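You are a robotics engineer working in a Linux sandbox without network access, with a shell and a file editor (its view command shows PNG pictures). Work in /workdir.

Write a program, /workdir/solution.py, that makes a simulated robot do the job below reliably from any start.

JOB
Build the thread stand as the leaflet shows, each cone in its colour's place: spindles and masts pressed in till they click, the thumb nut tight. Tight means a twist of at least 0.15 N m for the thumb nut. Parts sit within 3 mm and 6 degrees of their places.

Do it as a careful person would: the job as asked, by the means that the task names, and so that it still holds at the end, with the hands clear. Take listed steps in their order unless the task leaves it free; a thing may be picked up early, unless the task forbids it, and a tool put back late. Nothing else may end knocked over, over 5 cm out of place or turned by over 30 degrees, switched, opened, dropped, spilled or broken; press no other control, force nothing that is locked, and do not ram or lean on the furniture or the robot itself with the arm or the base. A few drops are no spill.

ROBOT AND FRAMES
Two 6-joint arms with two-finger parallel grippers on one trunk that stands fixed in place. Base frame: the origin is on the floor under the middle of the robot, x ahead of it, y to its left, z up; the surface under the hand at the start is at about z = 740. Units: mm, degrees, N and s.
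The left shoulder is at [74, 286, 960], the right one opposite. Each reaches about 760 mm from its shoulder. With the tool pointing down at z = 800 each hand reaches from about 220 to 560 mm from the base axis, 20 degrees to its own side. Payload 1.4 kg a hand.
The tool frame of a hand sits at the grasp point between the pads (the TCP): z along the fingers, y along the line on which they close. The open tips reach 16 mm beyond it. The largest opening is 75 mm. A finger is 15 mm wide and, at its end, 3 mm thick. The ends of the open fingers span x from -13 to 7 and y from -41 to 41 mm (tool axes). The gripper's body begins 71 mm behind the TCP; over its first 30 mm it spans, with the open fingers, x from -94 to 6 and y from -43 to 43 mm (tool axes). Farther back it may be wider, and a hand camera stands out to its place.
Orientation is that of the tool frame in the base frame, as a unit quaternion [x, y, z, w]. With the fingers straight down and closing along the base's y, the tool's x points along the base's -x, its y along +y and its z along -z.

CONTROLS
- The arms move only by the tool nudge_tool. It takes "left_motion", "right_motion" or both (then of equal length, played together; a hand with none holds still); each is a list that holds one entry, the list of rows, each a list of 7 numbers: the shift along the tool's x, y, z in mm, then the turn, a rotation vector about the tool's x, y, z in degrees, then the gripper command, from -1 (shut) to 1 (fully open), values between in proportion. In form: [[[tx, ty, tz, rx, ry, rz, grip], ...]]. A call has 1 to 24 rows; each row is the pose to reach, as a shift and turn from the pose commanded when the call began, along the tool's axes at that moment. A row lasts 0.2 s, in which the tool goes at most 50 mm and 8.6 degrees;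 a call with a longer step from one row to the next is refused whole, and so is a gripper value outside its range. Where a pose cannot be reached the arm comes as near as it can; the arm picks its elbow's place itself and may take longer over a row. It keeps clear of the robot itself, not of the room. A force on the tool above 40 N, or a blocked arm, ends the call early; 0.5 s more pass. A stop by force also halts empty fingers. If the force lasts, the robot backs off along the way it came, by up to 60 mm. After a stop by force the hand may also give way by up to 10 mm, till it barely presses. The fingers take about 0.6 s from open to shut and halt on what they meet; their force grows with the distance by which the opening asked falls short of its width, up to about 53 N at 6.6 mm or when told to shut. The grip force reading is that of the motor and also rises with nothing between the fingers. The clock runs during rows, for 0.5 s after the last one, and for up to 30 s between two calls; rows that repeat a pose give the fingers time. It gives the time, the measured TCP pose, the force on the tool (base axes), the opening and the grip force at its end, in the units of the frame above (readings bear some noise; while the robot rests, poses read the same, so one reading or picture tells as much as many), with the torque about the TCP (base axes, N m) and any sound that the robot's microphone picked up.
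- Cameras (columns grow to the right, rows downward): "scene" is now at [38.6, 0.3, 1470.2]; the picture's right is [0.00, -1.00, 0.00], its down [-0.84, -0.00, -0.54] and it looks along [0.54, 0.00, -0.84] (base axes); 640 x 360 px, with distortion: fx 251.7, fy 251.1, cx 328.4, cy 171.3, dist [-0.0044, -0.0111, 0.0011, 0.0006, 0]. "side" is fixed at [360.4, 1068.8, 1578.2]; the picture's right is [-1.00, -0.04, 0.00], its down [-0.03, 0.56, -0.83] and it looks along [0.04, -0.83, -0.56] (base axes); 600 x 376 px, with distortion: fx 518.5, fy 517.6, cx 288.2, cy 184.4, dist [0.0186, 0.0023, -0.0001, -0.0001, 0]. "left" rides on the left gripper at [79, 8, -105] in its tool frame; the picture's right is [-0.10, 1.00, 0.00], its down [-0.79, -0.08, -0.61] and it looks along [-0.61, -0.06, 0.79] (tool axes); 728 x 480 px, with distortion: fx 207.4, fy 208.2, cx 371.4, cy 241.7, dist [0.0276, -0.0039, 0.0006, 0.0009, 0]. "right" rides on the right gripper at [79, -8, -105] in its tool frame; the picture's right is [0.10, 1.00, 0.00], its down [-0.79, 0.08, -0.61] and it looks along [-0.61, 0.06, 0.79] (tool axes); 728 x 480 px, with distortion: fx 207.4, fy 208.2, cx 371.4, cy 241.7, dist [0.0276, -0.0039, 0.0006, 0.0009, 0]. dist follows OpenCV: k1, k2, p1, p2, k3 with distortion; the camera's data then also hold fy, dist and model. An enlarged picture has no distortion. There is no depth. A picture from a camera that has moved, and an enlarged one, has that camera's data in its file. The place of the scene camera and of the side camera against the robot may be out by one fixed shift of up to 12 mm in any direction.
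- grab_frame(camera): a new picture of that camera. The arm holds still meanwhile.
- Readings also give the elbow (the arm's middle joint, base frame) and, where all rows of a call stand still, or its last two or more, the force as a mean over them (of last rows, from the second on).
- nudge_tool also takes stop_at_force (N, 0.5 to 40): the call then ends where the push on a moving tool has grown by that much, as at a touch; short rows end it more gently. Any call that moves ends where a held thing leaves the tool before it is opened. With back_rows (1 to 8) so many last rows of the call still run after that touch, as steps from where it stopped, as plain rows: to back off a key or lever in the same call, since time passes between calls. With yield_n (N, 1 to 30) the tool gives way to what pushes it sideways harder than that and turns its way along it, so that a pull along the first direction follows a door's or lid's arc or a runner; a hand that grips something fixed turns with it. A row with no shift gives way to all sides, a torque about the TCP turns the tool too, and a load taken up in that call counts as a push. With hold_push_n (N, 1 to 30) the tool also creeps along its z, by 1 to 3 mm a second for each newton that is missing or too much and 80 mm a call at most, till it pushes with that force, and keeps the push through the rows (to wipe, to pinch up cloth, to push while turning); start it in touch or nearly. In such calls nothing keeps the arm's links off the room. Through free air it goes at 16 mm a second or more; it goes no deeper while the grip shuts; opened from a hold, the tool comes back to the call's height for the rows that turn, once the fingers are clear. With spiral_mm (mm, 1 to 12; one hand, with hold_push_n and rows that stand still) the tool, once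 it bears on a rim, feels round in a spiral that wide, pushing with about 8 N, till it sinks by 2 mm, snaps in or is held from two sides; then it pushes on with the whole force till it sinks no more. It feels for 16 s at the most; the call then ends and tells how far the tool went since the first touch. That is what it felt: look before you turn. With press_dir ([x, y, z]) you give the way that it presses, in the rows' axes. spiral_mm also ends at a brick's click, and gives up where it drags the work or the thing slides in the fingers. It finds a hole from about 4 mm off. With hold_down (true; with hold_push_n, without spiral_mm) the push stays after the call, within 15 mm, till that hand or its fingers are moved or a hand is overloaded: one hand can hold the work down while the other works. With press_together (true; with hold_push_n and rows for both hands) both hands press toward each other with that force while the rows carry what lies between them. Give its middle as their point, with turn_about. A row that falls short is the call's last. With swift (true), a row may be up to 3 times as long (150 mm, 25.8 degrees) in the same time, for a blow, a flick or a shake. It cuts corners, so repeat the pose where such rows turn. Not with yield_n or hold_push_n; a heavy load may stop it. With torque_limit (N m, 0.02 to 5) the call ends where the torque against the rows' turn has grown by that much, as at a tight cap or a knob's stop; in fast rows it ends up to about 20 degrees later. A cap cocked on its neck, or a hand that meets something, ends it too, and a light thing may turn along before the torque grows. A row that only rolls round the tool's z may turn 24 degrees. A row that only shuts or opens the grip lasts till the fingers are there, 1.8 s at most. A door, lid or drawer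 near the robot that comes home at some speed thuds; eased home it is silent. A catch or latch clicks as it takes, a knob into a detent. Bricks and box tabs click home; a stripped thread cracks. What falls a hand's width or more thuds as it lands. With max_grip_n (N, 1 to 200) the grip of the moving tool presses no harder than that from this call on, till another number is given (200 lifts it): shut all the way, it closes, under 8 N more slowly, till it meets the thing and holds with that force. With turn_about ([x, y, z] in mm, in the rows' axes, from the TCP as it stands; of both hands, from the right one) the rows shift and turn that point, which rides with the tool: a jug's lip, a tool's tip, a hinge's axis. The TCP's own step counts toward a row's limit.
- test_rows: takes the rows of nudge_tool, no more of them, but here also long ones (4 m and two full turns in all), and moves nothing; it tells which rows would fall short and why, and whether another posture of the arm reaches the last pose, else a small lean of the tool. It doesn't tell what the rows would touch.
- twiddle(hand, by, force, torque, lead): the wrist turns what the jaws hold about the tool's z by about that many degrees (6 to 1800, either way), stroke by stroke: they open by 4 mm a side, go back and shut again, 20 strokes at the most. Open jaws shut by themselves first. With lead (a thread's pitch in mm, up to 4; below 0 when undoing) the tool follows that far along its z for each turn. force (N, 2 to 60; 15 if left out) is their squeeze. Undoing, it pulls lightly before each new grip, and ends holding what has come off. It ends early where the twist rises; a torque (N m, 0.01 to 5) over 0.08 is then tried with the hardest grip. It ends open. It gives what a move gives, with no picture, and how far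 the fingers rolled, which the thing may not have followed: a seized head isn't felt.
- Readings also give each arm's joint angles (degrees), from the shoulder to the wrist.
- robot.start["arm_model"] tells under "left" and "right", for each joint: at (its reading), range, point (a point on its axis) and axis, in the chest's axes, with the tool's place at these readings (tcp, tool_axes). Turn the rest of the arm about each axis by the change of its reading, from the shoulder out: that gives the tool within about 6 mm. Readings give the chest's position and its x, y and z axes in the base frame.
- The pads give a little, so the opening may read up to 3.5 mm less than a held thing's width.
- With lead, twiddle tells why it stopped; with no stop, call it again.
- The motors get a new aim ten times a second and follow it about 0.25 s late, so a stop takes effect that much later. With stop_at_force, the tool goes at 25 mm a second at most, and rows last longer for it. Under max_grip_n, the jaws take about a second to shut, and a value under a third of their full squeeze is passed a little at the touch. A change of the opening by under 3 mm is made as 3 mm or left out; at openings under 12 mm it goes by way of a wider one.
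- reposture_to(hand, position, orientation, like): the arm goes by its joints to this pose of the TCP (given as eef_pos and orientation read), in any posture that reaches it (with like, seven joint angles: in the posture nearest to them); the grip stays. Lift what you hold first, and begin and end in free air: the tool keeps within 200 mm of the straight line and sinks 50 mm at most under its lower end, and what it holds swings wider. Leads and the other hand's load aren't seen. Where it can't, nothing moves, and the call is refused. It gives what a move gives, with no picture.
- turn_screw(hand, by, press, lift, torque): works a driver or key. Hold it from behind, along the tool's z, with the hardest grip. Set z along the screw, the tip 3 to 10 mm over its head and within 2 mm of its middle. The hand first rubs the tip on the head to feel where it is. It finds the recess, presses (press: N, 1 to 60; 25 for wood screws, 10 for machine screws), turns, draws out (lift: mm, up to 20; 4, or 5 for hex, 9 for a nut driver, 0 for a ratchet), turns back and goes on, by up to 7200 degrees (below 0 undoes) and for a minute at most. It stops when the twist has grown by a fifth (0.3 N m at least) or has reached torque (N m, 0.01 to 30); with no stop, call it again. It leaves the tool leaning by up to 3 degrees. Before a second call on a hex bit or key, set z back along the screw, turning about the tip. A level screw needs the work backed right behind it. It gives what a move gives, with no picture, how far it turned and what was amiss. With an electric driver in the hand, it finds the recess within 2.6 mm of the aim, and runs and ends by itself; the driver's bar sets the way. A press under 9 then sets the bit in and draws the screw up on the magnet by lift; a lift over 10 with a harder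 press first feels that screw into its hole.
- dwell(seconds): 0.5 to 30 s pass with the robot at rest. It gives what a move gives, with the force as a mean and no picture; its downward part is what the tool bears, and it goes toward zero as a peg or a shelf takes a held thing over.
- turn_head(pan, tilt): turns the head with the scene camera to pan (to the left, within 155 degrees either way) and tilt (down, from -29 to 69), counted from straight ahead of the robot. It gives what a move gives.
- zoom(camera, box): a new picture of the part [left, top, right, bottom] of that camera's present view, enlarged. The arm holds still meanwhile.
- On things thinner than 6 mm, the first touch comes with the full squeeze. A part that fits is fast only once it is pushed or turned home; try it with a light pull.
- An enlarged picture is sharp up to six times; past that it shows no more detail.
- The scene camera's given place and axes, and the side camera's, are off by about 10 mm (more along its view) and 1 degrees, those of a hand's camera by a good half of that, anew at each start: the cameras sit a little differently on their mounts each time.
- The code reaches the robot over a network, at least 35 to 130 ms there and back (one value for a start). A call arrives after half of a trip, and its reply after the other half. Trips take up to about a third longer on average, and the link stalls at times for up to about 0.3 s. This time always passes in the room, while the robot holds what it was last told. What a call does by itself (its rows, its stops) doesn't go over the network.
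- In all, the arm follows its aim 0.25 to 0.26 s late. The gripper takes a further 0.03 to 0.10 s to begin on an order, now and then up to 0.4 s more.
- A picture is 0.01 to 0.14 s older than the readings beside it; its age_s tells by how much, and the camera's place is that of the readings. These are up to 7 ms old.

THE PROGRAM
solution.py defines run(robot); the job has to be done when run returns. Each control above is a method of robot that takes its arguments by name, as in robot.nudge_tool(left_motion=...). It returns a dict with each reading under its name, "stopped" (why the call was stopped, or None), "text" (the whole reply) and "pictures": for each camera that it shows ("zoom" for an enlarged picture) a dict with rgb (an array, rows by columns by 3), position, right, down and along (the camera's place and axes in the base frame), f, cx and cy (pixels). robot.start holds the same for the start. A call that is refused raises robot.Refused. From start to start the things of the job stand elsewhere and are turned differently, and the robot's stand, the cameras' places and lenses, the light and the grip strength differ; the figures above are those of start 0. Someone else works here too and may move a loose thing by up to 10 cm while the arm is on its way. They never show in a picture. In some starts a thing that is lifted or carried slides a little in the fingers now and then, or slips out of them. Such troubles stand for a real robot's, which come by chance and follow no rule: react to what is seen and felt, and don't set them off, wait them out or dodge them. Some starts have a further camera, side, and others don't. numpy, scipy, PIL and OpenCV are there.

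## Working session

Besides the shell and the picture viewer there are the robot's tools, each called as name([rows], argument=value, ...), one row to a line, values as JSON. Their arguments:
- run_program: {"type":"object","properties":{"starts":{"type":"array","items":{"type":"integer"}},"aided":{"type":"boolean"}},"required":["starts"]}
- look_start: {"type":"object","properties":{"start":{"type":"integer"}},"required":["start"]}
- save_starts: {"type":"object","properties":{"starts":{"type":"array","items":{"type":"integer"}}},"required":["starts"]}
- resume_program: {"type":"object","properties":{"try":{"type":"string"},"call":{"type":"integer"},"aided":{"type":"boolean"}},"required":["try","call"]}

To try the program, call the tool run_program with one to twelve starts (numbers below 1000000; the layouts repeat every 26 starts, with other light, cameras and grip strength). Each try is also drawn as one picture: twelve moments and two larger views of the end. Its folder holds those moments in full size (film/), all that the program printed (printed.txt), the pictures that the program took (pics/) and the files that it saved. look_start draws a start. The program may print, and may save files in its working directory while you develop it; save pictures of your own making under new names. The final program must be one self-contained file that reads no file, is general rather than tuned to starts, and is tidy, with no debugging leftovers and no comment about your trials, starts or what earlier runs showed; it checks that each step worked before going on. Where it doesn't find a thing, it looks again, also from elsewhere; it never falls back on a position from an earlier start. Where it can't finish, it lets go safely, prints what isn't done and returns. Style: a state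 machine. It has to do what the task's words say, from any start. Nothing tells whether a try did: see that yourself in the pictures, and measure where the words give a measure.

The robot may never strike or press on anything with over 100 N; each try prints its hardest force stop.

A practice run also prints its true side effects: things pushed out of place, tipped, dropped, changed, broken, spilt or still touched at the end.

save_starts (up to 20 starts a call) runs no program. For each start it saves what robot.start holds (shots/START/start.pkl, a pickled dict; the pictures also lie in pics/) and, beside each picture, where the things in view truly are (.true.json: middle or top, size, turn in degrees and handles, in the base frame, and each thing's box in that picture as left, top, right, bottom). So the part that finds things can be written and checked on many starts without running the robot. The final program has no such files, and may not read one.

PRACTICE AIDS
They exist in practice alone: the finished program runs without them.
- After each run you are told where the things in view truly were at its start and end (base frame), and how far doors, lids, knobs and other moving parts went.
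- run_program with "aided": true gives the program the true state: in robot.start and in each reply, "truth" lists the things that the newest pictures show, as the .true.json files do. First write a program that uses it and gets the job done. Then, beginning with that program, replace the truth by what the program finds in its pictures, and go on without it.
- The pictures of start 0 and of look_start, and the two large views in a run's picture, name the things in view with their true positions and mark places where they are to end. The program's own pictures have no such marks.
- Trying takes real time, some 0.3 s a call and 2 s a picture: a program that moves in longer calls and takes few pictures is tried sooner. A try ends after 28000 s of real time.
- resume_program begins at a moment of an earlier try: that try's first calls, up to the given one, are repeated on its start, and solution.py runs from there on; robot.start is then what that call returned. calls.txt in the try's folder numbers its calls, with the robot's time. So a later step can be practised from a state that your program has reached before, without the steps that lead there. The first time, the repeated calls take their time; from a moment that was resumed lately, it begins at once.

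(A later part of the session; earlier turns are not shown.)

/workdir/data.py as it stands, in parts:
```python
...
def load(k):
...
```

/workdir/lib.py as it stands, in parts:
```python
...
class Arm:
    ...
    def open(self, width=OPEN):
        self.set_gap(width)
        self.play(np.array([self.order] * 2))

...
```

run_program(starts=[224,225,226,227,228,229,230,231,232,233,234,235], aided=false)

```text
start 224: the program ran to its end; ended at 1328 s after 739 calls; force stops 0; side effects: none; picture: runs/039_start224/film.png
truly, at the start (base frame, mm): cone dish middle [496.0, 193.0, 754.0], turned -69.0 degrees; cone holder middle [392.0, 138.0, 771.0], turned -16.0 degrees; navy thread cone middle [756.0, 245.0, 792.0], turned 82.0 degrees; cone dish middle [389.0, 38.0, 754.0], turned -99.0 degrees; cone holder middle [361.0, 316.0, 771.0], turned -17.0 degrees; pink thread cone middle [584.0, 367.0, 792.0], turned -169.0 degrees; cone dish middle [375.0, -128.0, 754.0], turned 108.0 degrees; cone holder middle [484.0, 303.0, 771.0], turned 156.0 degrees; yellow thread cone middle [586.0, 146.0, 801.0], turned -76.0 degrees; thread guide middle [600.0, -472.0, 757.0], turned 134.0 degrees; spacer collar middle [380.0, -465.0, 761.0], turned -90.0 degrees; spindle middle [380.0, -290.0, 802.0], turned -90.0 degrees; spindle middle [380.0, -345.0, 802.0], turned -90.0 degrees; spindle middle [380.0, -400.0, 802.0], turned -90.0 degrees; black mast middle [455.0, -300.0, 818.0], turned -90.0 degrees; silver mast middle [455.0, -375.0, 826.0], turned -90.0 degrees
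truly, at the end (base frame, mm): cone dish middle [499.0, -185.0, 774.0], turned -107.0 degrees; cone holder middle [500.0, -101.0, 795.0], turned -22.0 degrees; navy thread cone middle [498.0, -14.0, 825.0], turned 53.0 degrees; cone dish middle [499.0, -100.0, 774.0], turned -118.0 degrees; cone holder middle [499.0, -185.0, 795.0], turned -77.0 degrees; pink thread cone middle [500.0, -101.0, 825.0], turned 141.0 degrees; cone dish middle [500.0, -16.0, 774.0], turned 119.0 degrees; cone holder middle [500.0, -14.0, 795.0], turned 145.0 degrees; yellow thread cone middle [500.0, -186.0, 825.0], turned -96.0 degrees; thread guide middle [535.0, -99.0, 1002.0], turned -92.0 degrees; spacer collar middle [567.0, -101.0, 1014.0], turned -41.0 degrees; spindle middle [500.0, -15.0, 805.0], turned -59.0 degrees; spindle middle [500.0, -185.0, 805.0], turned -67.0 degrees; spindle middle [500.0, -100.0, 805.0], turned -54.0 degrees; black mast middle [567.0, -100.0, 838.0], turned -90.0 degrees; silver mast middle [567.0, -100.0, 956.0], turned -91.0 degrees
Trying again, because the holder is not where it was last seen.
The thread stand is built, and its nut is tight at 0.32 N m.

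start 225: the program ran to its end; ended at 1492 s after 822 calls; force stops 0; side effects: none; picture: runs/039_start225/film.png
truly, at the start (base frame, mm): cone dish middle [749.0, 260.0, 745.0], turned 19.0 degrees; cone holder middle [665.0, 223.0, 762.0], turned -171.0 degrees; navy thread cone middle [486.0, 231.0, 801.0], turned 57.0 degrees; cone dish middle [403.0, -40.0, 754.0], turned -89.0 degrees; cone holder middle [345.0, 391.0, 766.0], turned -96.0 degrees; pink thread cone middle [452.0, 360.0, 801.0], turned 42.0 degrees; cone dish middle [515.0, 136.0, 754.0], turned -89.0 degrees; cone holder middle [368.0, 123.0, 771.0], turned -160.0 degrees; yellow thread cone middle [600.0, 446.0, 792.0], turned -153.0 degrees; thread guide middle [587.0, -400.0, 757.0], turned 113.0 degrees; spacer collar middle [380.0, -415.0, 761.0], turned -90.0 degrees; spindle middle [380.0, -240.0, 802.0], turned -90.0 degrees; spindle middle [380.0, -295.0, 802.0], turned -90.0 degrees; spindle middle [380.0, -350.0, 802.0], turned -90.0 degrees; black mast middle [455.0, -250.0, 818.0], turned -90.0 degrees; silver mast middle [455.0, -325.0, 826.0], turned -90.0 degrees
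truly, at the end (base frame, mm): cone dish middle [500.0, -135.0, 774.0], turned -35.0 degrees; cone holder middle [499.0, -50.0, 795.0], turned 172.0 degrees; navy thread cone middle [501.0, 35.0, 825.0], turned 37.0 degrees; cone dish middle [500.0, -51.0, 774.0], turned -69.0 degrees; cone holder middle [500.0, 35.0, 795.0], turned 158.0 degrees; pink thread cone middle [498.0, -51.0, 825.0], turned -10.0 degrees; cone dish middle [499.0, 35.0, 774.0], turned -99.0 degrees; cone holder middle [499.0, -135.0, 795.0], turned 135.0 degrees; yellow thread cone middle [498.0, -134.0, 825.0], turned 177.0 degrees; thread guide middle [535.0, -49.0, 1002.0], turned -92.0 degrees; spacer collar middle [567.0, -51.0, 1014.0], turned -15.0 degrees; spindle middle [500.0, -50.0, 805.0], turned -61.0 degrees; spindle middle [500.0, -135.0, 805.0], turned -61.0 degrees; spindle middle [500.0, 35.0, 805.0], turned -50.0 degrees; black mast middle [567.0, -50.0, 838.0], turned -89.0 degrees; silver mast middle [567.0, -50.0, 956.0], turned -90.0 degrees
Trying again, because the holder cannot be gripped where it seems to lie.
The thread stand is built, and its nut is tight at 0.30 N m.

start 226: the program ran to its end; ended at 1279 s after 693 calls; force stops 0; side effects: none; picture: runs/039_start226/film.png
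truly, at the start (base frame, mm): cone dish middle [508.0, 259.0, 754.0], turned 75.0 degrees; cone holder middle [357.0, 199.0, 771.0], turned -38.0 degrees; navy thread cone middle [373.0, 36.0, 801.0], turned -10.0 degrees; cone dish middle [492.0, 400.0, 745.0], turned 0.0 degrees; cone holder middle [329.0, 362.0, 771.0], turned 139.0 degrees; pink thread cone middle [640.0, 85.0, 801.0], turned 5.0 degrees; cone dish middle [480.0, 144.0, 754.0], turned -90.0 degrees; cone holder middle [581.0, 233.0, 771.0], turned 60.0 degrees; yellow thread cone middle [605.0, 364.0, 801.0], turned 178.0 degrees; thread guide middle [604.0, -445.0, 757.0], turned -115.0 degrees; spacer collar middle [380.0, -415.0, 761.0], turned -90.0 degrees; spindle middle [380.0, -240.0, 802.0], turned -90.0 degrees; spindle middle [380.0, -295.0, 802.0], turned -90.0 degrees; spindle middle [380.0, -350.0, 802.0], turned -90.0 degrees; black mast middle [455.0, -250.0, 818.0], turned -90.0 degrees; silver mast middle [455.0, -325.0, 826.0], turned -90.0 degrees
truly, at the end (base frame, mm): cone dish middle [500.0, -51.0, 774.0], turned 74.0 degrees; cone holder middle [499.0, -50.0, 795.0], turned -69.0 degrees; navy thread cone middle [501.0, 34.0, 825.0], turned -1.0 degrees; cone dish middle [499.0, -135.0, 774.0], turned -78.0 degrees; cone holder middle [499.0, -135.0, 795.0], turned 26.0 degrees; pink thread cone middle [500.0, -50.0, 825.0], turned -24.0 degrees; cone dish middle [499.0, 35.0, 774.0], turned -89.0 degrees; cone holder middle [500.0, 35.0, 795.0], turned 53.0 degrees; yellow thread cone middle [498.0, -133.0, 825.0], turned 159.0 degrees; thread guide middle [535.0, -50.0, 1002.0], turned -91.0 degrees; spacer collar middle [567.0, -50.0, 1014.0], turned -72.0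 degrees; spindle middle [500.0, -50.0, 805.0], turned -68.0 degrees; spindle middle [500.0, 35.0, 805.0], turned -49.0 degrees; spindle middle [500.0, -135.0, 805.0], turned -50.0 degrees; black mast middle [567.0, -50.0, 838.0], turned -90.0 degrees; silver mast middle [567.0, -50.0, 956.0], turned -90.0 degrees
Trying again, because the dish does not sit in its place.
The thread stand is built, and its nut is tight at 0.31 N m.

start 227: the program ran to its end; ended at 1636 s after 914 calls; force stops 0; side effects: none; picture: runs/039_start227/film.png
truly, at the start (base frame, mm): cone dish middle [787.0, 347.0, 745.0], turned -162.0 degrees; cone holder middle [610.0, 307.0, 771.0], turned -158.0 degrees; navy thread cone middle [544.0, 243.0, 801.0], turned -2.0 degrees; cone dish middle [543.0, 151.0, 754.0], turned -51.0 degrees; cone holder middle [672.0, 179.0, 771.0], turned 89.0 degrees; pink thread cone middle [417.0, -63.0, 801.0], turned 165.0 degrees; cone dish middle [457.0, 55.0, 754.0], turned 168.0 degrees; cone holder middle [449.0, 257.0, 771.0], turned 67.0 degrees; yellow thread cone middle [457.0, 413.0, 792.0], turned -6.0 degrees; thread guide middle [640.0, -357.0, 757.0], turned 162.0 degrees; spacer collar middle [430.0, -415.0, 761.0], turned -90.0 degrees; spindle middle [430.0, -240.0, 802.0], turned -90.0 degrees; spindle middle [430.0, -295.0, 802.0], turned -90.0 degrees; spindle middle [430.0, -350.0, 802.0], turned -90.0 degrees; black mast middle [505.0, -250.0, 818.0], turned -90.0 degrees; silver mast middle [505.0, -325.0, 826.0], turned -90.0 degrees
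truly, at the end (base frame, mm): cone dish middle [550.0, -135.0, 774.0], turned 177.0 degrees; cone holder middle [550.0, -135.0, 795.0], turned 164.0 degrees; navy thread cone middle [547.0, 35.0, 825.0], turned -21.0 degrees; cone dish middle [549.0, -50.0, 774.0], turned -60.0 degrees; cone holder middle [549.0, -50.0, 795.0], turned 56.0 degrees; pink thread cone middle [548.0, -49.0, 825.0], turned 174.0 degrees; cone dish middle [550.0, 36.0, 774.0], turned 172.0 degrees; cone holder middle [549.0, 35.0, 795.0], turned 58.0 degrees; yellow thread cone middle [551.0, -134.0, 825.0], turned -45.0 degrees; thread guide middle [584.0, -49.0, 1002.0], turned -93.0 degrees; spindle middle [549.0, -50.0, 805.0], turned -81.0 degrees; spindle middle [549.0, -135.0, 805.0], turned -71.0 degrees; spindle middle [549.0, 35.0, 805.0], turned -29.0 degrees; black mast middle [616.0, -50.0, 838.0], turned -90.0 degrees; silver mast middle [616.0, -50.0, 956.0], turned -90.0 degrees; thumb nut middle [616.0, -50.0, 1025.0], turned -38.0 degrees
Trying again, because the grip on the dish missed.
Trying again, because the dish lies otherwise than planned for.
Trying again, because the right arm cannot reach.
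Trying again, because no free way for the right arm.
The thread stand is built, and its nut is tight at 0.33 N m.

start 228: the program ran to its end; ended at 1324 s after 750 calls; force stops 0; side effects: none; picture: runs/039_start228/film.png
truly, at the start (base frame, mm): cone dish middle [431.0, 439.0, 745.0], turned -92.0 degrees; cone holder middle [725.0, 297.0, 762.0], turned -102.0 degrees; navy thread cone middle [629.0, 164.0, 801.0], turned 144.0 degrees; cone dish middle [387.0, 67.0, 754.0], turned 57.0 degrees; cone holder middle [522.0, 409.0, 762.0], turned -42.0 degrees; pink thread cone middle [465.0, 303.0, 801.0], turned 150.0 degrees; cone dish middle [407.0, -96.0, 754.0], turned 65.0 degrees; cone holder middle [508.0, 215.0, 771.0], turned -1.0 degrees; yellow thread cone middle [571.0, 303.0, 801.0], turned 118.0 degrees; thread guide middle [615.0, -402.0, 757.0], turned 162.0 degrees; spacer collar middle [380.0, -415.0, 761.0], turned -90.0 degrees; spindle middle [380.0, -240.0, 802.0], turned -90.0 degrees; spindle middle [380.0, -295.0, 802.0], turned -90.0 degrees; spindle middle [380.0, -350.0, 802.0], turned -90.0 degrees; black mast middle [455.0, -250.0, 818.0], turned -90.0 degrees; silver mast middle [455.0, -325.0, 826.0], turned -90.0 degrees
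truly, at the end (base frame, mm): cone dish middle [500.0, -135.0, 774.0], turned -130.0 degrees; cone holder middle [499.0, -134.0, 795.0], turned -124.0 degrees; navy thread cone middle [500.0, 34.0, 825.0], turned 125.0 degrees; cone dish middle [500.0, -50.0, 774.0], turned 27.0 degrees; cone holder middle [499.0, -50.0, 795.0], turned -91.0 degrees; pink thread cone middle [499.0, -50.0, 825.0], turned 111.0 degrees; cone dish middle [500.0, 36.0, 774.0], turned 75.0 degrees; cone holder middle [500.0, 35.0, 795.0], turned -34.0 degrees; yellow thread cone middle [501.0, -136.0, 825.0], turned 99.0 degrees; thread guide middle [535.0, -49.0, 1002.0], turned -93.0 degrees; spacer collar middle [567.0, -51.0, 1014.0], turned -34.0 degrees; spindle middle [500.0, -50.0, 805.0], turned -70.0 degrees; spindle middle [500.0, -135.0, 805.0], turned -90.0 degrees; spindle middle [500.0, 35.0, 805.0], turned -32.0 degrees; black mast middle [567.0, -50.0, 838.0], turned -90.0 degrees; silver mast middle [567.0, -50.0, 956.0], turned -91.0 degrees
The thread stand is built, and its nut is tight at 0.34 N m.

start 229: the program ran to its end; ended at 1280 s after 720 calls; force stops 0; side effects: none; picture: runs/039_start229/film.png
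truly, at the start (base frame, mm): cone dish middle [490.0, 227.0, 754.0], turned 96.0 degrees; cone holder middle [384.0, 287.0, 771.0], turned 33.0 degrees; navy thread cone middle [361.0, 78.0, 801.0], turned -35.0 degrees; cone dish middle [612.0, 344.0, 750.0], turned 177.0 degrees; cone holder middle [557.0, 79.0, 771.0], turned 69.0 degrees; pink thread cone middle [349.0, -21.0, 801.0], turned -72.0 degrees; cone dish middle [512.0, 353.0, 745.0], turned -108.0 degrees; cone holder middle [459.0, 152.0, 771.0], turned -112.0 degrees; yellow thread cone middle [382.0, 176.0, 801.0], turned 174.0 degrees; thread guide middle [626.0, -425.0, 757.0], turned -176.0 degrees; spacer collar middle [380.0, -465.0, 761.0], turned -90.0 degrees; spindle middle [380.0, -290.0, 802.0], turned -90.0 degrees; spindle middle [380.0, -345.0, 802.0], turned -90.0 degrees; spindle middle [380.0, -400.0, 802.0], turned -90.0 degrees; black mast middle [455.0, -300.0, 818.0], turned -90.0 degrees; silver mast middle [455.0, -375.0, 826.0], turned -90.0 degrees
truly, at the end (base frame, mm): cone dish middle [500.0, -100.0, 774.0], turned 36.0 degrees; cone holder middle [500.0, -185.0, 795.0], turned -9.0 degrees; navy thread cone middle [499.0, -16.0, 825.0], turned -87.0 degrees; cone dish middle [499.0, -15.0, 774.0], turned 116.0 degrees; cone holder middle [499.0, -15.0, 795.0], turned 80.0 degrees; pink thread cone middle [499.0, -99.0, 825.0], turned -55.0 degrees; cone dish middle [499.0, -185.0, 774.0], turned 166.0 degrees; cone holder middle [499.0, -100.0, 795.0], turned -145.0 degrees; yellow thread cone middle [499.0, -186.0, 825.0], turned 122.0 degrees; thread guide middle [535.0, -99.0, 1002.0], turned -92.0 degrees; spacer collar middle [567.0, -101.0, 1014.0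], turned -13.0 degrees; spindle middle [500.0, -100.0, 805.0], turned -60.0 degrees; spindle middle [499.0, -185.0, 805.0], turned -60.0 degrees; spindle middle [500.0, -15.0, 805.0], turned -43.0 degrees; black mast middle [567.0, -100.0, 838.0], turned -89.0 degrees; silver mast middle [566.0, -100.0, 956.0], turned -90.0 degrees
Trying again, because the dish does not sit in its place.
The thread stand is built, and its nut is tight at 0.33 N m.

start 230: the program ran to its end; ended at 1542 s after 893 calls; force stops 0; side effects: none; picture: runs/039_start230/film.png
truly, at the start (base frame, mm): cone dish middle [456.0, 430.0, 752.0], turned 77.0 degrees; cone holder middle [659.0, 495.0, 762.0], turned -154.0 degrees; navy thread cone middle [578.0, 294.0, 801.0], turned -23.0 degrees; cone dish middle [753.0, 338.0, 745.0], turned -155.0 degrees; cone holder middle [423.0, 17.0, 771.0], turned -128.0 degrees; pink thread cone middle [659.0, 190.0, 801.0], turned -135.0 degrees; cone dish middle [392.0, -97.0, 754.0], turned 117.0 degrees; cone holder middle [383.0, 128.0, 771.0], turned -9.0 degrees; yellow thread cone middle [550.0, 208.0, 801.0], turned 79.0 degrees; thread guide middle [653.0, -275.0, 757.0], turned -2.0 degrees; spacer collar middle [430.0, -365.0, 761.0], turned -90.0 degrees; spindle middle [430.0, -190.0, 802.0], turned -90.0 degrees; spindle middle [430.0, -245.0, 802.0], turned -90.0 degrees; spindle middle [430.0, -300.0, 802.0], turned -90.0 degrees; black mast middle [505.0, -200.0, 818.0], turned -90.0 degrees; silver mast middle [505.0, -275.0, 826.0], turned -90.0 degrees
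truly, at the end (base frame, mm): cone dish middle [524.0, 84.0, 774.0], turned -11.0 degrees; cone holder middle [525.0, -1.0, 795.0], turned 141.0 degrees; navy thread cone middle [523.0, 86.0, 825.0], turned -51.0 degrees; cone dish middle [527.0, -86.0, 774.0], turned -154.0 degrees; cone holder middle [524.0, 85.0, 795.0], turned -125.0 degrees; pink thread cone middle [525.0, -3.0, 825.0], turned -177.0 degrees; cone dish middle [526.0, -1.0, 774.0], turned 143.0 degrees; cone holder middle [527.0, -85.0, 795.0], turned -21.0 degrees; yellow thread cone middle [527.0, -84.0, 825.0], turned 51.0 degrees; thread guide middle [561.0, 1.0, 1002.0], turned -91.0 degrees; spacer collar middle [593.0, 0.0, 1014.0], turned -48.0 degrees; spindle middle [526.0, -1.0, 805.0], turned -59.0 degrees; spindle middle [524.0, 84.0, 805.0], turned -59.0 degrees; spindle middle [527.0, -86.0, 805.0], turned -69.0 degrees; black mast middle [593.0, 0.0, 838.0], turned -88.0 degrees; silver mast middle [592.0, 0.0, 956.0], turned -89.0 degrees
Trying again, because the grip on the dish missed.
The thread stand is built, and its nut is tight at 0.39 N m.

start 231: the program ran to its end; ended at 1304 s after 733 calls; force stops 0; side effects: none; picture: runs/039_start231/film.png
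truly, at the start (base frame, mm): cone dish middle [385.0, 439.0, 745.0], turned 107.0 degrees; cone holder middle [478.0, 410.0, 762.0], turned -176.0 degrees; navy thread cone middle [473.0, 144.0, 801.0], turned 166.0 degrees; cone dish middle [329.0, 300.0, 754.0], turned -58.0 degrees; cone holder middle [380.0, 53.0, 771.0], turned 10.0 degrees; pink thread cone middle [396.0, -70.0, 801.0], turned -15.0 degrees; cone dish middle [669.0, 231.0, 750.0], turned -71.0 degrees; cone holder middle [643.0, 140.0, 771.0], turned 137.0 degrees; yellow thread cone middle [605.0, 367.0, 801.0], turned 128.0 degrees; thread guide middle [578.0, -340.0, 757.0], turned -90.0 degrees; spacer collar middle [380.0, -415.0, 761.0], turned -90.0 degrees; spindle middle [380.0, -240.0, 802.0], turned -90.0 degrees; spindle middle [380.0, -295.0, 802.0], turned -90.0 degrees; spindle middle [380.0, -350.0, 802.0], turned -90.0 degrees; black mast middle [455.0, -250.0, 818.0], turned -90.0 degrees; silver mast middle [455.0, -325.0, 826.0], turned -90.0 degrees
truly, at the end (base frame, mm): cone dish middle [500.0, -50.0, 774.0], turned 74.0 degrees; cone holder middle [500.0, 35.0, 795.0], turned 145.0 degrees; navy thread cone middle [501.0, 34.0, 825.0], turned 157.0 degrees; cone dish middle [500.0, 36.0, 774.0], turned -108.0 degrees; cone holder middle [500.0, -50.0, 795.0], turned -12.0 degrees; pink thread cone middle [499.0, -50.0, 825.0], turned -4.0 degrees; cone dish middle [500.0, -136.0, 774.0], turned -76.0 degrees; cone holder middle [500.0, -136.0, 795.0], turned 87.0 degrees; yellow thread cone middle [501.0, -135.0, 825.0], turned 99.0 degrees; thread guide middle [535.0, -49.0, 1002.0], turned -93.0 degrees; spacer collar middle [568.0, -51.0, 1014.0], turned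 -38.0 degrees; spindle middle [500.0, -50.0, 805.0], turned -69.0 degrees; spindle middle [500.0, 35.0, 805.0], turned -60.0 degrees; spindle middle [500.0, -135.0, 805.0], turned -70.0 degrees; black mast middle [567.0, -50.0, 838.0], turned -90.0 degrees; silver mast middle [567.0, -50.0, 956.0], turned -90.0 degrees
The thread stand is built, and its nut is tight at 0.42 N m.

start 232: the program ran to its end; ended at 1349 s after 687 calls; force stops 0; side effects: none; picture: runs/039_start232/film.png
truly, at the start (base frame, mm): cone dish middle [414.0, 394.0, 745.0], turned -149.0 degrees; cone holder middle [422.0, 233.0, 771.0], turned 105.0 degrees; navy thread cone middle [601.0, 136.0, 801.0], turned -141.0 degrees; cone dish middle [539.0, 340.0, 751.0], turned -76.0 degrees; cone holder middle [526.0, 264.0, 771.0], turned -16.0 degrees; pink thread cone middle [504.0, 108.0, 801.0], turned -2.0 degrees; cone dish middle [408.0, -205.0, 754.0], turned 85.0 degrees; cone holder middle [414.0, -90.0, 771.0], turned 85.0 degrees; yellow thread cone middle [704.0, 361.0, 762.0], turned 138.0 degrees; thread guide middle [552.0, -436.0, 757.0], turned -87.0 degrees; spacer collar middle [380.0, -465.0, 761.0], turned -90.0 degrees; spindle middle [380.0, -290.0, 802.0], turned -90.0 degrees; spindle middle [380.0, -345.0, 802.0], turned -90.0 degrees; spindle middle [380.0, -400.0, 802.0], turned -90.0 degrees; black mast middle [455.0, -300.0, 818.0], turned -90.0 degrees; silver mast middle [455.0, -375.0, 826.0], turned -90.0 degrees
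truly, at the end (base frame, mm): cone dish middle [500.0, -15.0, 774.0], turned 160.0 degrees; cone holder middle [499.0, -184.0, 795.0], turned 67.0 degrees; navy thread cone middle [498.0, -15.0, 825.0], turned -150.0 degrees; cone dish middle [500.0, -185.0, 774.0], turned -115.0 degrees; cone holder middle [499.0, -15.0, 795.0], turned -46.0 degrees; pink thread cone middle [500.0, -98.0, 825.0], turned -30.0 degrees; cone dish middle [500.0, -101.0, 774.0], turned 116.0 degrees; cone holder middle [500.0, -99.0, 795.0], turned 90.0 degrees; yellow thread cone middle [500.0, -184.0, 825.0], turned 2.0 degrees; thread guide middle [535.0, -99.0, 1002.0], turned -92.0 degrees; spacer collar middle [567.0, -101.0, 1014.0], turned -51.0 degrees; spindle middle [500.0, -15.0, 805.0], turned -71.0 degrees; spindle middle [500.0, -185.0, 805.0], turned -69.0 degrees; spindle middle [500.0, -100.0, 805.0], turned -48.0 degrees; black mast middle [567.0, -100.0, 838.0], turned -89.0 degrees; silver mast middle [566.0, -100.0, 956.0], turned -90.0 degrees
The thread stand is built, and its nut is tight at 0.40 N m.

start 233: the program ran to its end; ended at 1464 s after 826 calls; force stops 0; side effects: none; picture: runs/039_start233/film.png
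truly, at the start (base frame, mm): cone dish middle [483.0, 387.0, 751.0], turned 133.0 degrees; cone holder middle [445.0, 168.0, 771.0], turned -128.0 degrees; navy thread cone middle [458.0, 96.0, 801.0], turned -104.0 degrees; cone dish middle [525.0, 174.0, 754.0], turned -4.0 degrees; cone holder middle [760.0, 314.0, 762.0], turned -130.0 degrees; pink thread cone middle [616.0, 219.0, 801.0], turned -168.0 degrees; cone dish middle [699.0, 437.0, 745.0], turned 31.0 degrees; cone holder middle [400.0, -60.0, 771.0], turned 48.0 degrees; yellow thread cone middle [635.0, 320.0, 801.0], turned -90.0 degrees; thread guide middle [635.0, -356.0, 757.0], turned -164.0 degrees; spacer collar middle [430.0, -415.0, 761.0], turned -90.0 degrees; spindle middle [430.0, -240.0, 802.0], turned -90.0 degrees; spindle middle [430.0, -295.0, 802.0], turned -90.0 degrees; spindle middle [430.0, -350.0, 802.0], turned -90.0 degrees; black mast middle [505.0, -250.0, 818.0], turned -90.0 degrees; silver mast middle [505.0, -325.0, 826.0], turned -90.0 degrees
truly, at the end (base frame, mm): cone dish middle [535.0, -144.0, 774.0], turned 94.0 degrees; cone holder middle [536.0, 26.0, 795.0], turned -125.0 degrees; navy thread cone middle [536.0, 27.0, 825.0], turned -96.0 degrees; cone dish middle [536.0, -60.0, 774.0], turned -5.0 degrees; cone holder middle [534.0, -144.0, 795.0], turned -170.0 degrees; pink thread cone middle [534.0, -59.0, 825.0], turned -171.0 degrees; cone dish middle [536.0, 26.0, 774.0], turned -17.0 degrees; cone holder middle [535.0, -59.0, 795.0], turned 33.0 degrees; yellow thread cone middle [533.0, -144.0, 825.0], turned -140.0 degrees; thread guide middle [571.0, -59.0, 1002.0], turned -92.0 degrees; spacer collar middle [603.0, -61.0, 1014.0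], turned -96.0 degrees; spindle middle [535.0, -59.0, 805.0], turned -80.0 degrees; spindle middle [537.0, 26.0, 805.0], turned -62.0 degrees; spindle middle [534.0, -144.0, 805.0], turned -60.0 degrees; black mast middle [602.0, -60.0, 838.0], turned -91.0 degrees; silver mast middle [602.0, -60.0, 956.0], turned -91.0 degrees
The thread stand is built, and its nut is tight at 0.33 N m.

start 234: the program ran to its end; ended at 1406 s after 783 calls; force stops 0; side effects: none; picture: runs/039_start234/film.png
truly, at the start (base frame, mm): cone dish middle [357.0, 343.0, 750.0], turned -169.0 degrees; cone holder middle [326.0, 29.0, 771.0], turned 15.0 degrees; navy thread cone middle [702.0, 185.0, 792.0], turned 54.0 degrees; cone dish middle [568.0, 101.0, 754.0], turned -35.0 degrees; cone holder middle [720.0, 309.0, 762.0], turned 75.0 degrees; pink thread cone middle [473.0, 371.0, 792.0], turned 176.0 degrees; cone dish middle [356.0, 257.0, 754.0], turned 5.0 degrees; cone holder middle [523.0, 180.0, 771.0], turned 39.0 degrees; yellow thread cone middle [518.0, 258.0, 801.0], turned -105.0 degrees; thread guide middle [538.0, -512.0, 757.0], turned -72.0 degrees; spacer collar middle [380.0, -465.0, 761.0], turned -90.0 degrees; spindle middle [380.0, -290.0, 802.0], turned -90.0 degrees; spindle middle [380.0, -345.0, 802.0], turned -90.0 degrees; spindle middle [380.0, -400.0, 802.0], turned -90.0 degrees; black mast middle [455.0, -300.0, 818.0], turned -90.0 degrees; silver mast middle [455.0, -375.0, 826.0], turned -90.0 degrees
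truly, at the end (base frame, mm): cone dish middle [500.0, -185.0, 774.0], turned 116.0 degrees; cone holder middle [500.0, -14.0, 795.0], turned -2.0 degrees; navy thread cone middle [500.0, -13.0, 825.0], turned 23.0 degrees; cone dish middle [500.0, -15.0, 774.0], turned -66.0 degrees; cone holder middle [499.0, -185.0, 795.0], turned 46.0 degrees; pink thread cone middle [499.0, -100.0, 825.0], turned 122.0 degrees; cone dish middle [499.0, -100.0, 774.0], turned -54.0 degrees; cone holder middle [500.0, -100.0, 795.0], turned -2.0 degrees; yellow thread cone middle [498.0, -186.0, 825.0], turned -132.0 degrees; thread guide middle [535.0, -99.0, 1002.0], turned -92.0 degrees; spacer collar middle [567.0, -101.0, 1014.0], turned -9.0 degrees; spindle middle [500.0, -15.0, 805.0], turned -75.0 degrees; spindle middle [500.0, -185.0, 805.0], turned -89.0 degrees; spindle middle [500.0, -100.0, 805.0], turned -50.0 degrees; black mast middle [567.0, -100.0, 838.0], turned -89.0 degrees; silver mast middle [567.0, -100.0, 956.0], turned -90.0 degrees
Trying again, because the right arm was stopped: stopped in row 6 (right hand): the held thing left the tool; the commanded pose is now the measured one.
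The thread stand is built, and its nut is tight at 0.31 N m.

start 235: the program ran to its end; ended at 1441 s after 839 calls; force stops 0; side effects: none; picture: runs/039_start235/film.png
truly, at the start (base frame, mm): cone dish middle [503.0, 395.0, 754.0], turned 61.0 degrees; cone holder middle [514.0, 306.0, 771.0], turned -113.0 degrees; navy thread cone middle [676.0, 207.0, 801.0], turned 72.0 degrees; cone dish middle [712.0, 342.0, 751.0], turned -7.0 degrees; cone holder middle [410.0, 318.0, 771.0], turned -15.0 degrees; pink thread cone middle [411.0, 186.0, 801.0], turned -107.0 degrees; cone dish middle [450.0, -99.0, 754.0], turned 82.0 degrees; cone holder middle [420.0, 400.0, 771.0], turned 134.0 degrees; yellow thread cone middle [597.0, 459.0, 792.0], turned -64.0 degrees; thread guide middle [630.0, -341.0, 757.0], turned -91.0 degrees; spacer collar middle [430.0, -365.0, 761.0], turned -90.0 degrees; spindle middle [430.0, -190.0, 802.0], turned -90.0 degrees; spindle middle [430.0, -245.0, 802.0], turned -90.0 degrees; spindle middle [430.0, -300.0, 802.0], turned -90.0 degrees; black mast middle [505.0, -200.0, 818.0], turned -90.0 degrees; silver mast middle [505.0, -275.0, 826.0], turned -90.0 degrees
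truly, at the end (base frame, mm): cone dish middle [537.0, 63.0, 774.0], turned 20.0 degrees; cone holder middle [535.0, -23.0, 795.0], turned -162.0 degrees; navy thread cone middle [538.0, 61.0, 825.0], turned 64.0 degrees; cone dish middle [532.0, -107.0, 774.0], turned -29.0 degrees; cone holder middle [533.0, -108.0, 795.0], turned -90.0 degrees; pink thread cone middle [534.0, -23.0, 825.0], turned -138.0 degrees; cone dish middle [535.0, -22.0, 774.0], turned 102.0 degrees; cone holder middle [538.0, 62.0, 795.0], turned 110.0 degrees; yellow thread cone middle [533.0, -107.0, 825.0], turned -94.0 degrees; thread guide middle [570.0, -22.0, 1002.0], turned -95.0 degrees; spacer collar middle [602.0, -25.0, 1014.0], turned -67.0 degrees; spindle middle [535.0, -23.0, 805.0], turned -76.0 degrees; spindle middle [538.0, 62.0, 805.0], turned -63.0 degrees; spindle middle [533.0, -108.0, 805.0], turned -73.0 degrees; black mast middle [602.0, -25.0, 838.0], turned -91.0 degrees; silver mast middle [602.0, -25.0, 956.0], turned -92.0 degrees
The thread stand is built, and its nut is tight at 0.38 N m.
```

```bash
cd /workdir && cmp solution.py tmp/final_v2.py && ls runs/039_start224 runs/039_start224/film && ls runs/039_start224/pics | tail -8 && ls tmp/*.py && grep -h "SEATED.*cone" runs/034_*/say.txt | cut -c1-160
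```

```text
runs/039_start224:
calls.txt
film
film.png
pics
printed.txt
solution.py

runs/039_start224/film:
00_0s.png
01_58s.png
02_103s.png
03_152s.png
04_223s.png
05_317s.png
06_446s.png
07_629s.png
08_866s.png
09_1017s.png
10_1189s.png
11_1328s.png
791_zoom.json
791_zoom.png
792_zoom.json
792_zoom.png
793_zoom.json
793_zoom.png
794_zoom.json
794_zoom.png
tmp/b2.py
tmp/b3.py
tmp/bench.py
tmp/body.py
tmp/cover.py
tmp/d1.py
tmp/d2.py
tmp/d3.py
tmp/d4.py
tmp/d5.py
tmp/e1.py
tmp/e2.py
tmp/e3.py
tmp/e4.py
tmp/e5.py
tmp/f1.py
tmp/f2.py
tmp/f3.py
tmp/f4.py
tmp/f5.py
tmp/f6.py
tmp/f7.py
tmp/f8.py
tmp/f9.py
tmp/far.py
tmp/final_v1.py
tmp/final_v2.py
tmp/g1.py
tmp/g2.py
tmp/g3.py
tmp/g4.py
tmp/g5.py
tmp/g6.py
tmp/leaf.py
tmp/lib026.py
tmp/p1.py
tmp/p2.py
tmp/unused.py
[309] SEATED pink cone True [-0.52  1.11 -0.38] 0.9 yaw -29.7 589.3 T[501.0, -50.0, 825.0] y-127.0 t0
[327] SEATED navy cone True [-1.45  0.03 -0.83] 1.3 yaw -20.2 620.2 T[499.0, 34.0, 825.0] y125.0 t0
[384] SEATED yellow cone True [-1.84  0.44 -0.1 ] 1.2 yaw -20.3 739.4 T[500.0, -136.0, 825.0] y92.0 t0
[327] SEATED pink cone True [-2.75 -0.42 -0.49] 0.7 yaw -70.0 598.2 T[498.0, -99.0, 825.0] y-143.0 t0
[346] SEATED navy cone True [-1.35  0.63 -0.1 ] 0.5 yaw -19.9 635.4 T[499.0, -15.0, 825.0] y54.0 t0
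[366] SEATED yellow cone True [-2.03  0.72 -0.44] 0.3 yaw -30.0 671.2 T[499.0, -184.0, 825.0] y49.0 t0
[311] SEATED pink cone True [ 1.41 -1.   -0.06] 0.4 yaw -19.8 602.2 T[502.0, -51.0, 825.0] y158.0 t0
[352] SEATED navy cone True [-2.7   1.23 -0.53] 0.4 yaw -21.0 682.6 T[499.0, 34.0, 825.0] y-96.0 t0
[371] SEATED yellow cone True [-0.07  2.02 -0.52] 1.1 yaw -10.1 716.2 T[501.0, -133.0, 825.0] y10.0 t0
[414] SEATED pink cone True [-1.81  0.82 -0.76] 0.3 yaw -10.1 692.4 T[531.0, -27.0, 825.0] y32.0 t0
[431] SEATED navy cone True [-1.98  0.83 -0.39] 0.1 yaw -10.0 723.1 T[532.0, 58.0, 825.0] y-72.0 t0
[452] SEATED yellow cone True [-2.2  -0.88 -0.23] 0.1 yaw -30.2 763.8 T[528.0, -113.0, 825.0] y-158.0 t0
[358] SEATED pink cone True [ 0.31  1.38 -0.05] 0.2 yaw -59.7 636.4 T[500.0, -49.0, 825.0] y-34.0 t0
[377] SEATED navy cone True [-0.38 -1.45 -0.18] 0.8 yaw -30.2 671.4 T[499.0, 34.0, 825.0] y83.0 t0
[398] SEATED yellow cone True [-0.93 -0.3  -0.3 ] 0.4 yaw -30.0 718.7 T[500.0, -135.0, 825.0] y-130.0 t0
[306] SEATED pink cone True [-2.32 -0.77 -0.4 ] 0.9 yaw -19.7 617.2 T[500.0, -49.0, 825.0] y38.0 t0
[345] SEATED navy cone True [-0.76  2.13 -0.35] 0.4 yaw -41.0 705.3 T[500.0, 37.0, 825.0] y35.0 t0
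[388] SEATED yellow cone True [-0.75  0.79 -0.4 ] 0.4 yaw -10.2 796.1 T[500.0, -134.0, 825.0] y0.0 t0
[370] SEATED pink cone True [-0.45 -0.08 -0.3 ] 0.1 yaw -19.8 624.2 T[549.0, -50.0, 825.0] y57.0 t0
[389] SEATED navy cone True [-0.4   1.06 -0.27] 0.2 yaw -43.0 657.6 T[549.0, 37.0, 825.0] y69.0 t0
[410] SEATED yellow cone True [-2.17 -0.26 -0.6 ] 0.7 yaw -29.7 700.6 T[549.0, -134.0, 825.0] y-144.0 t0
[334] SEATED pink cone True [ 1.3  -0.34 -0.3 ] 0.3 yaw -39.8 586.4 T[551.0, -50.0, 825.0] y48.0 t0
[353] SEATED navy cone True [-1.41  1.   -0.79] 0.7 yaw -20.0 623.9 T[548.0, 36.0, 825.0] y3.0 t0
[405] SEATED yellow cone True [-1.05  1.04 -0.76] 0.8 yaw -20.9 727.8 T[550.0, -134.0, 825.0] y-78.0 t0
[343] SEATED pink cone True [-1.88  0.71  0.03] 0.5 yaw -38.9 643.1 T[498.0, -49.0, 825.0] y41.0 t0
[362] SEATED navy cone True [-2.27  1.84 -0.56] 1.0 yaw -20.0 675.5 T[500.0, 35.0, 825.0] y48.0 t0
[386] SEATED yellow cone True [-2.04 -0.07 -0.29] 0.4 yaw 0.0 716.2 T[499.0, -135.0, 825.0] y-107.0 t0
[350] SEATED pink cone True [-0.44  1.99  0.03] 0.2 yaw 0.2 623.1 T[501.0, -99.0, 825.0] y-47.0 t0
[370] SEATED navy cone True [-2.56  1.36 -0.33] 0.5 yaw -39.9 660.9 T[499.0, -15.0, 825.0] y48.0 t0
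[390] SEATED yellow cone True [-2.07 -1.26 -0.57] 0.2 yaw -40.0 702.4 T[500.0, -186.0, 825.0] y140.0 t0
[297] SEATED pink cone True [-2.57  0.53 -0.56] 0.5 yaw -29.8 589.6 T[549.0, -52.0, 825.0] y180.0 t0
[314] SEATED navy cone True [-1.72  1.57 -0.46] 0.0 yaw 10.0 621.1 T[549.0, 35.0, 825.0] y-173.0 t0
[358] SEATED yellow cone True [-0.91  0.45 -0.73] 1.6 yaw -39.9 710.5 T[549.0, -135.0, 825.0] y-87.0 t0
[441] SEATED pink cone True [-1.21  1.62 -0.45] 0.6 yaw -30.1 754.6 T[536.0, -59.0, 825.0] y169.0 t0
[464] SEATED navy cone True [-0.99 -0.59 -0.28] 0.1 yaw -29.6 800.8 T[535.0, 25.0, 825.0] y-95.0 t0
[486] SEATED yellow cone True [-0.24  0.42 -0.27] 1.5 yaw -20.1 843.1 T[534.0, -144.0, 825.0] y-16.0 t0
```

View /workdir/runs/039_start234/film.png

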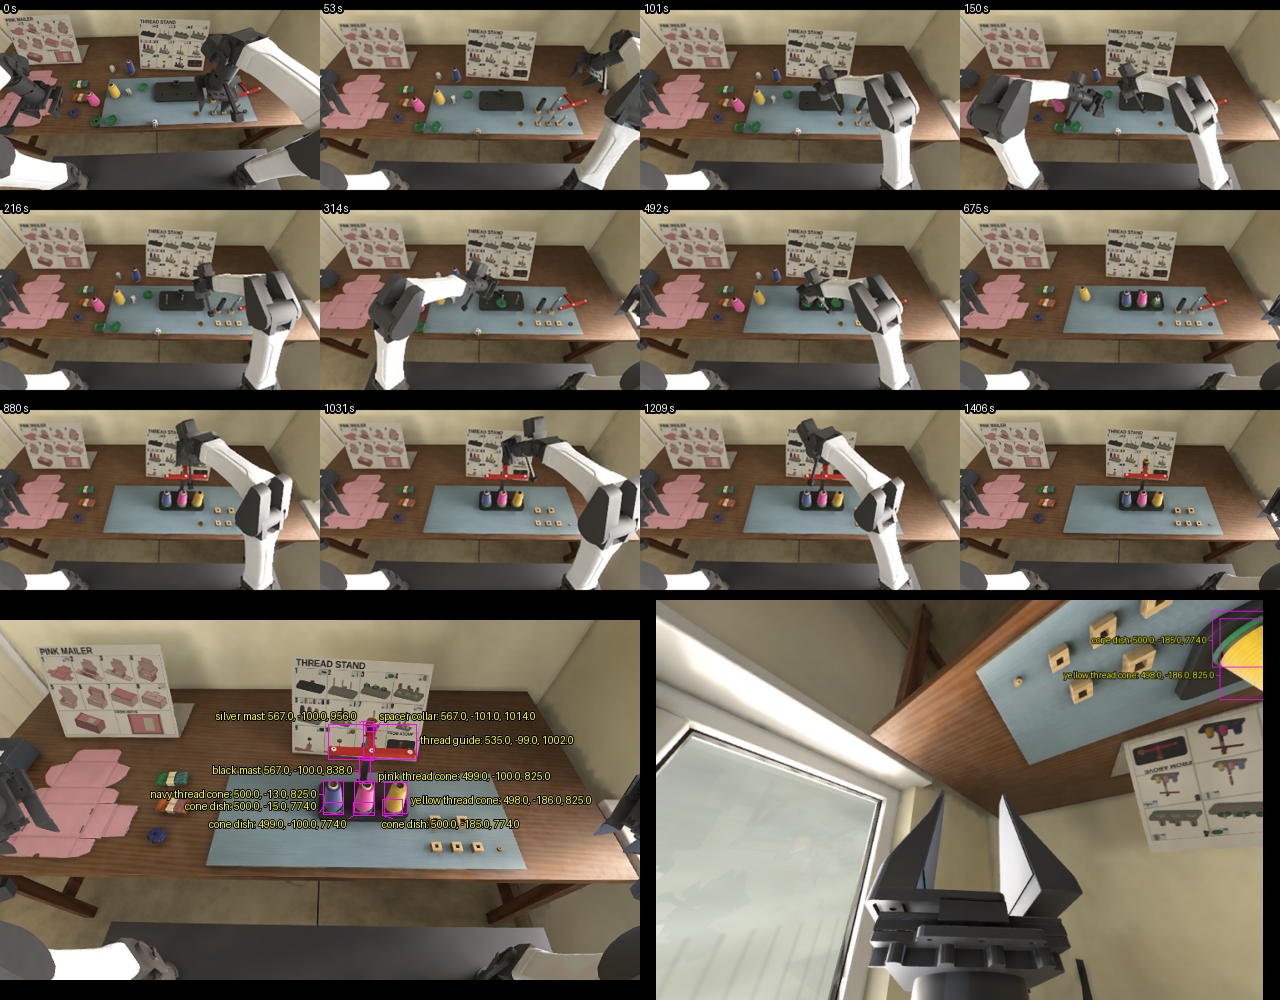

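```bash
cd /workdir && cat > tmp/tops.py <<'E'
import sys, glob, json, os, cv2, numpy as np
from PIL import Image
tiles=[]
for run in sorted(glob.glob(f'runs/{sys.argv[1]}_*')):
    files=sorted(glob.glob(run+'/pics/*_zoom.json'), key=lambda f:int(os.path.basename(f).split('_')[0]))
    last=None
    for f in files[::-1]:
        j=json.load(open(f))
        if j['position'][2]<1350:
            last=f; break
    im=cv2.imread(last.replace('.json','.png'))[::-1,::-1]
    im=cv2.resize(im,(420,277)).copy()
    cv2.putText(im,run[-3:],(5,22),0,0.8,(0,0,255),2)
    tiles.append(im)
while len(tiles)%4: tiles.append(0*tiles[0])
cv2.imwrite('tmp/tops.png',np.vstack([np.hstack(tiles[k:k+4]) for k in range(0,len(tiles),4)]))
E
python3 tmp/tops.py 039 && python3 - <<'E'
import glob,cv2,numpy as np
t=[]
for run in sorted(glob.glob('runs/039_*')):
    im=cv2.imread(sorted(glob.glob(run+'/film/*.png'))[-1])
    h,w=im.shape[:2]
    c=cv2.resize(im[int(h*.15):int(h*.75),int(w*.3):int(w*.85)],(420,258),interpolation=cv2.INTER_CUBIC)
    cv2.putText(c,run[-3:],(5,22),0,0.8,(0,0,255),2); t.append(c)
cv2.imwrite('tmp/ends.png',np.vstack([np.hstack(t[k:k+4]) for k in range(0,12,4)]))
E
```

```text
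(no output)
```

View /workdir/tmp/tops.png

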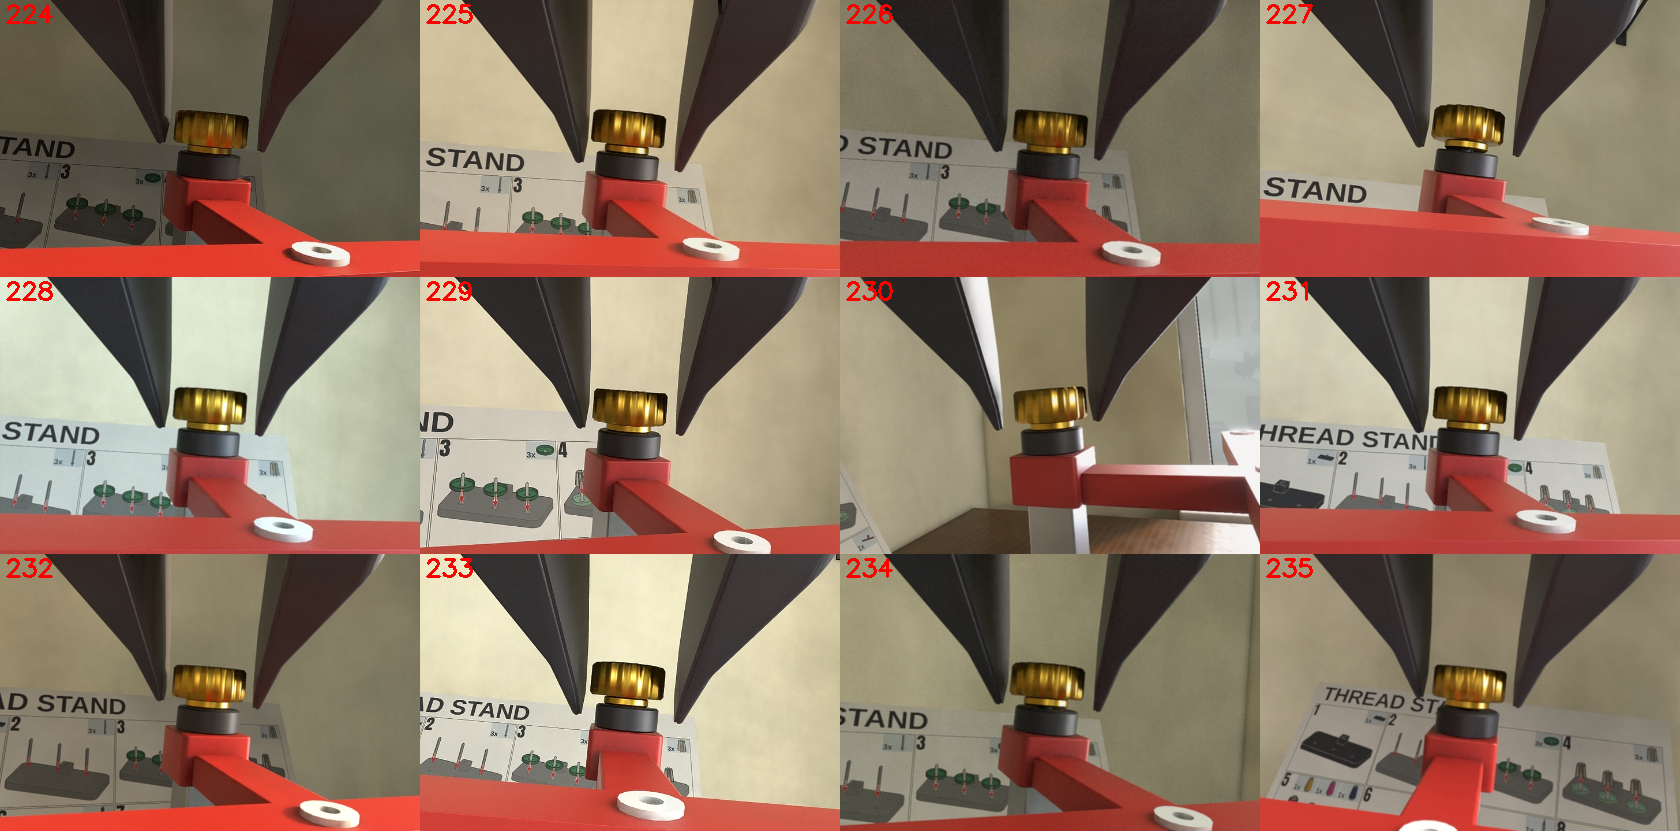

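View /workdir/tmp/ends.png

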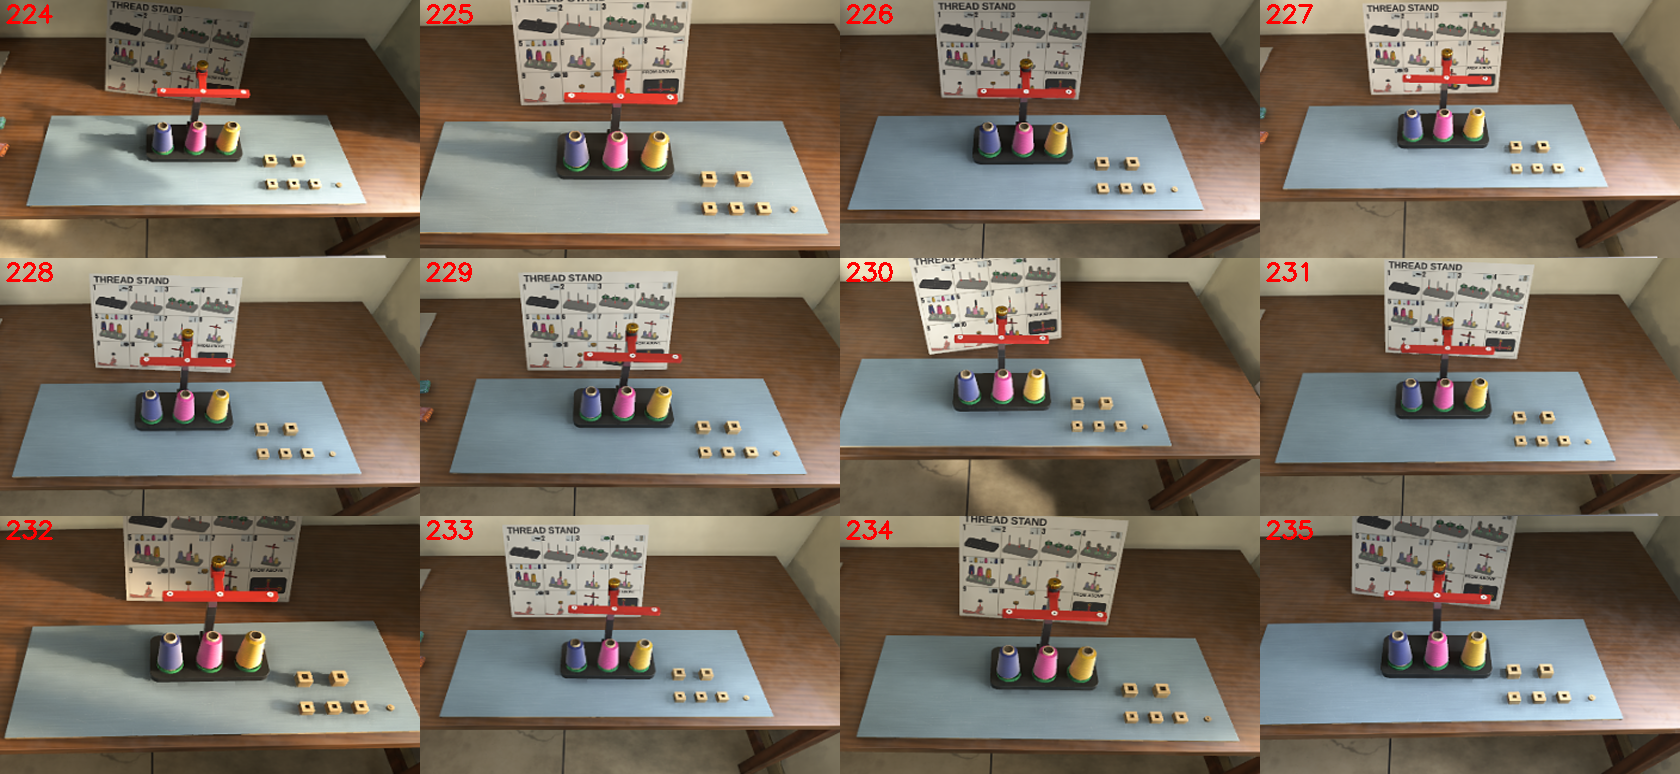

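```bash
cd /workdir && grep -n -i "trial\|layout\|earlier\|practi\|truth\|debug\|todo\|print(" solution.py; grep -n "^ *#" solution.py | grep -v -- "-----" | cut -c1-170; grep -n "^import\|^from" solution.py | tr '\n' ';'; python3 -m pyflakes solution.py 2>&1 | head -5
```

```text
689:        """Takes the views in turn: each is searched within the doubt that the earlier ones have left."""
2679:        print(f'Trying again, because {trouble}.')
2696:        print(f'The thread stand is built, and its nut is tight at {self.twist:.2f} N m.')
2716:        print(f'Stopped because {self.trouble or "the work made no headway"}.')
2717:        print(f'Not fitted: {", ".join(undone) or "nothing"}. The nut is {"tight" if self.twist else "not tight"}.')
337:# The leaflet's steps: for each part, its name and its place in the base's axes.
894:# Balls on the arm: between which two joints, how far along, and the radius.
1664:# A colour is a line in (red less green, blue less green, lightness), counted from the mat's tone, and its width.
8:import contextlib;9:import copy;10:import functools;11:import itertools;12:import operator;14:import cv2;15:import numpy as np;16:from scipy.linalg import block_diag;17:from scipy.sparse.csgraph import dijkstra;18:from scipy.spatial import ConvexHull;19:from scipy.spatial.transform import Rotation;
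python3.13: No module named pyflakes
```

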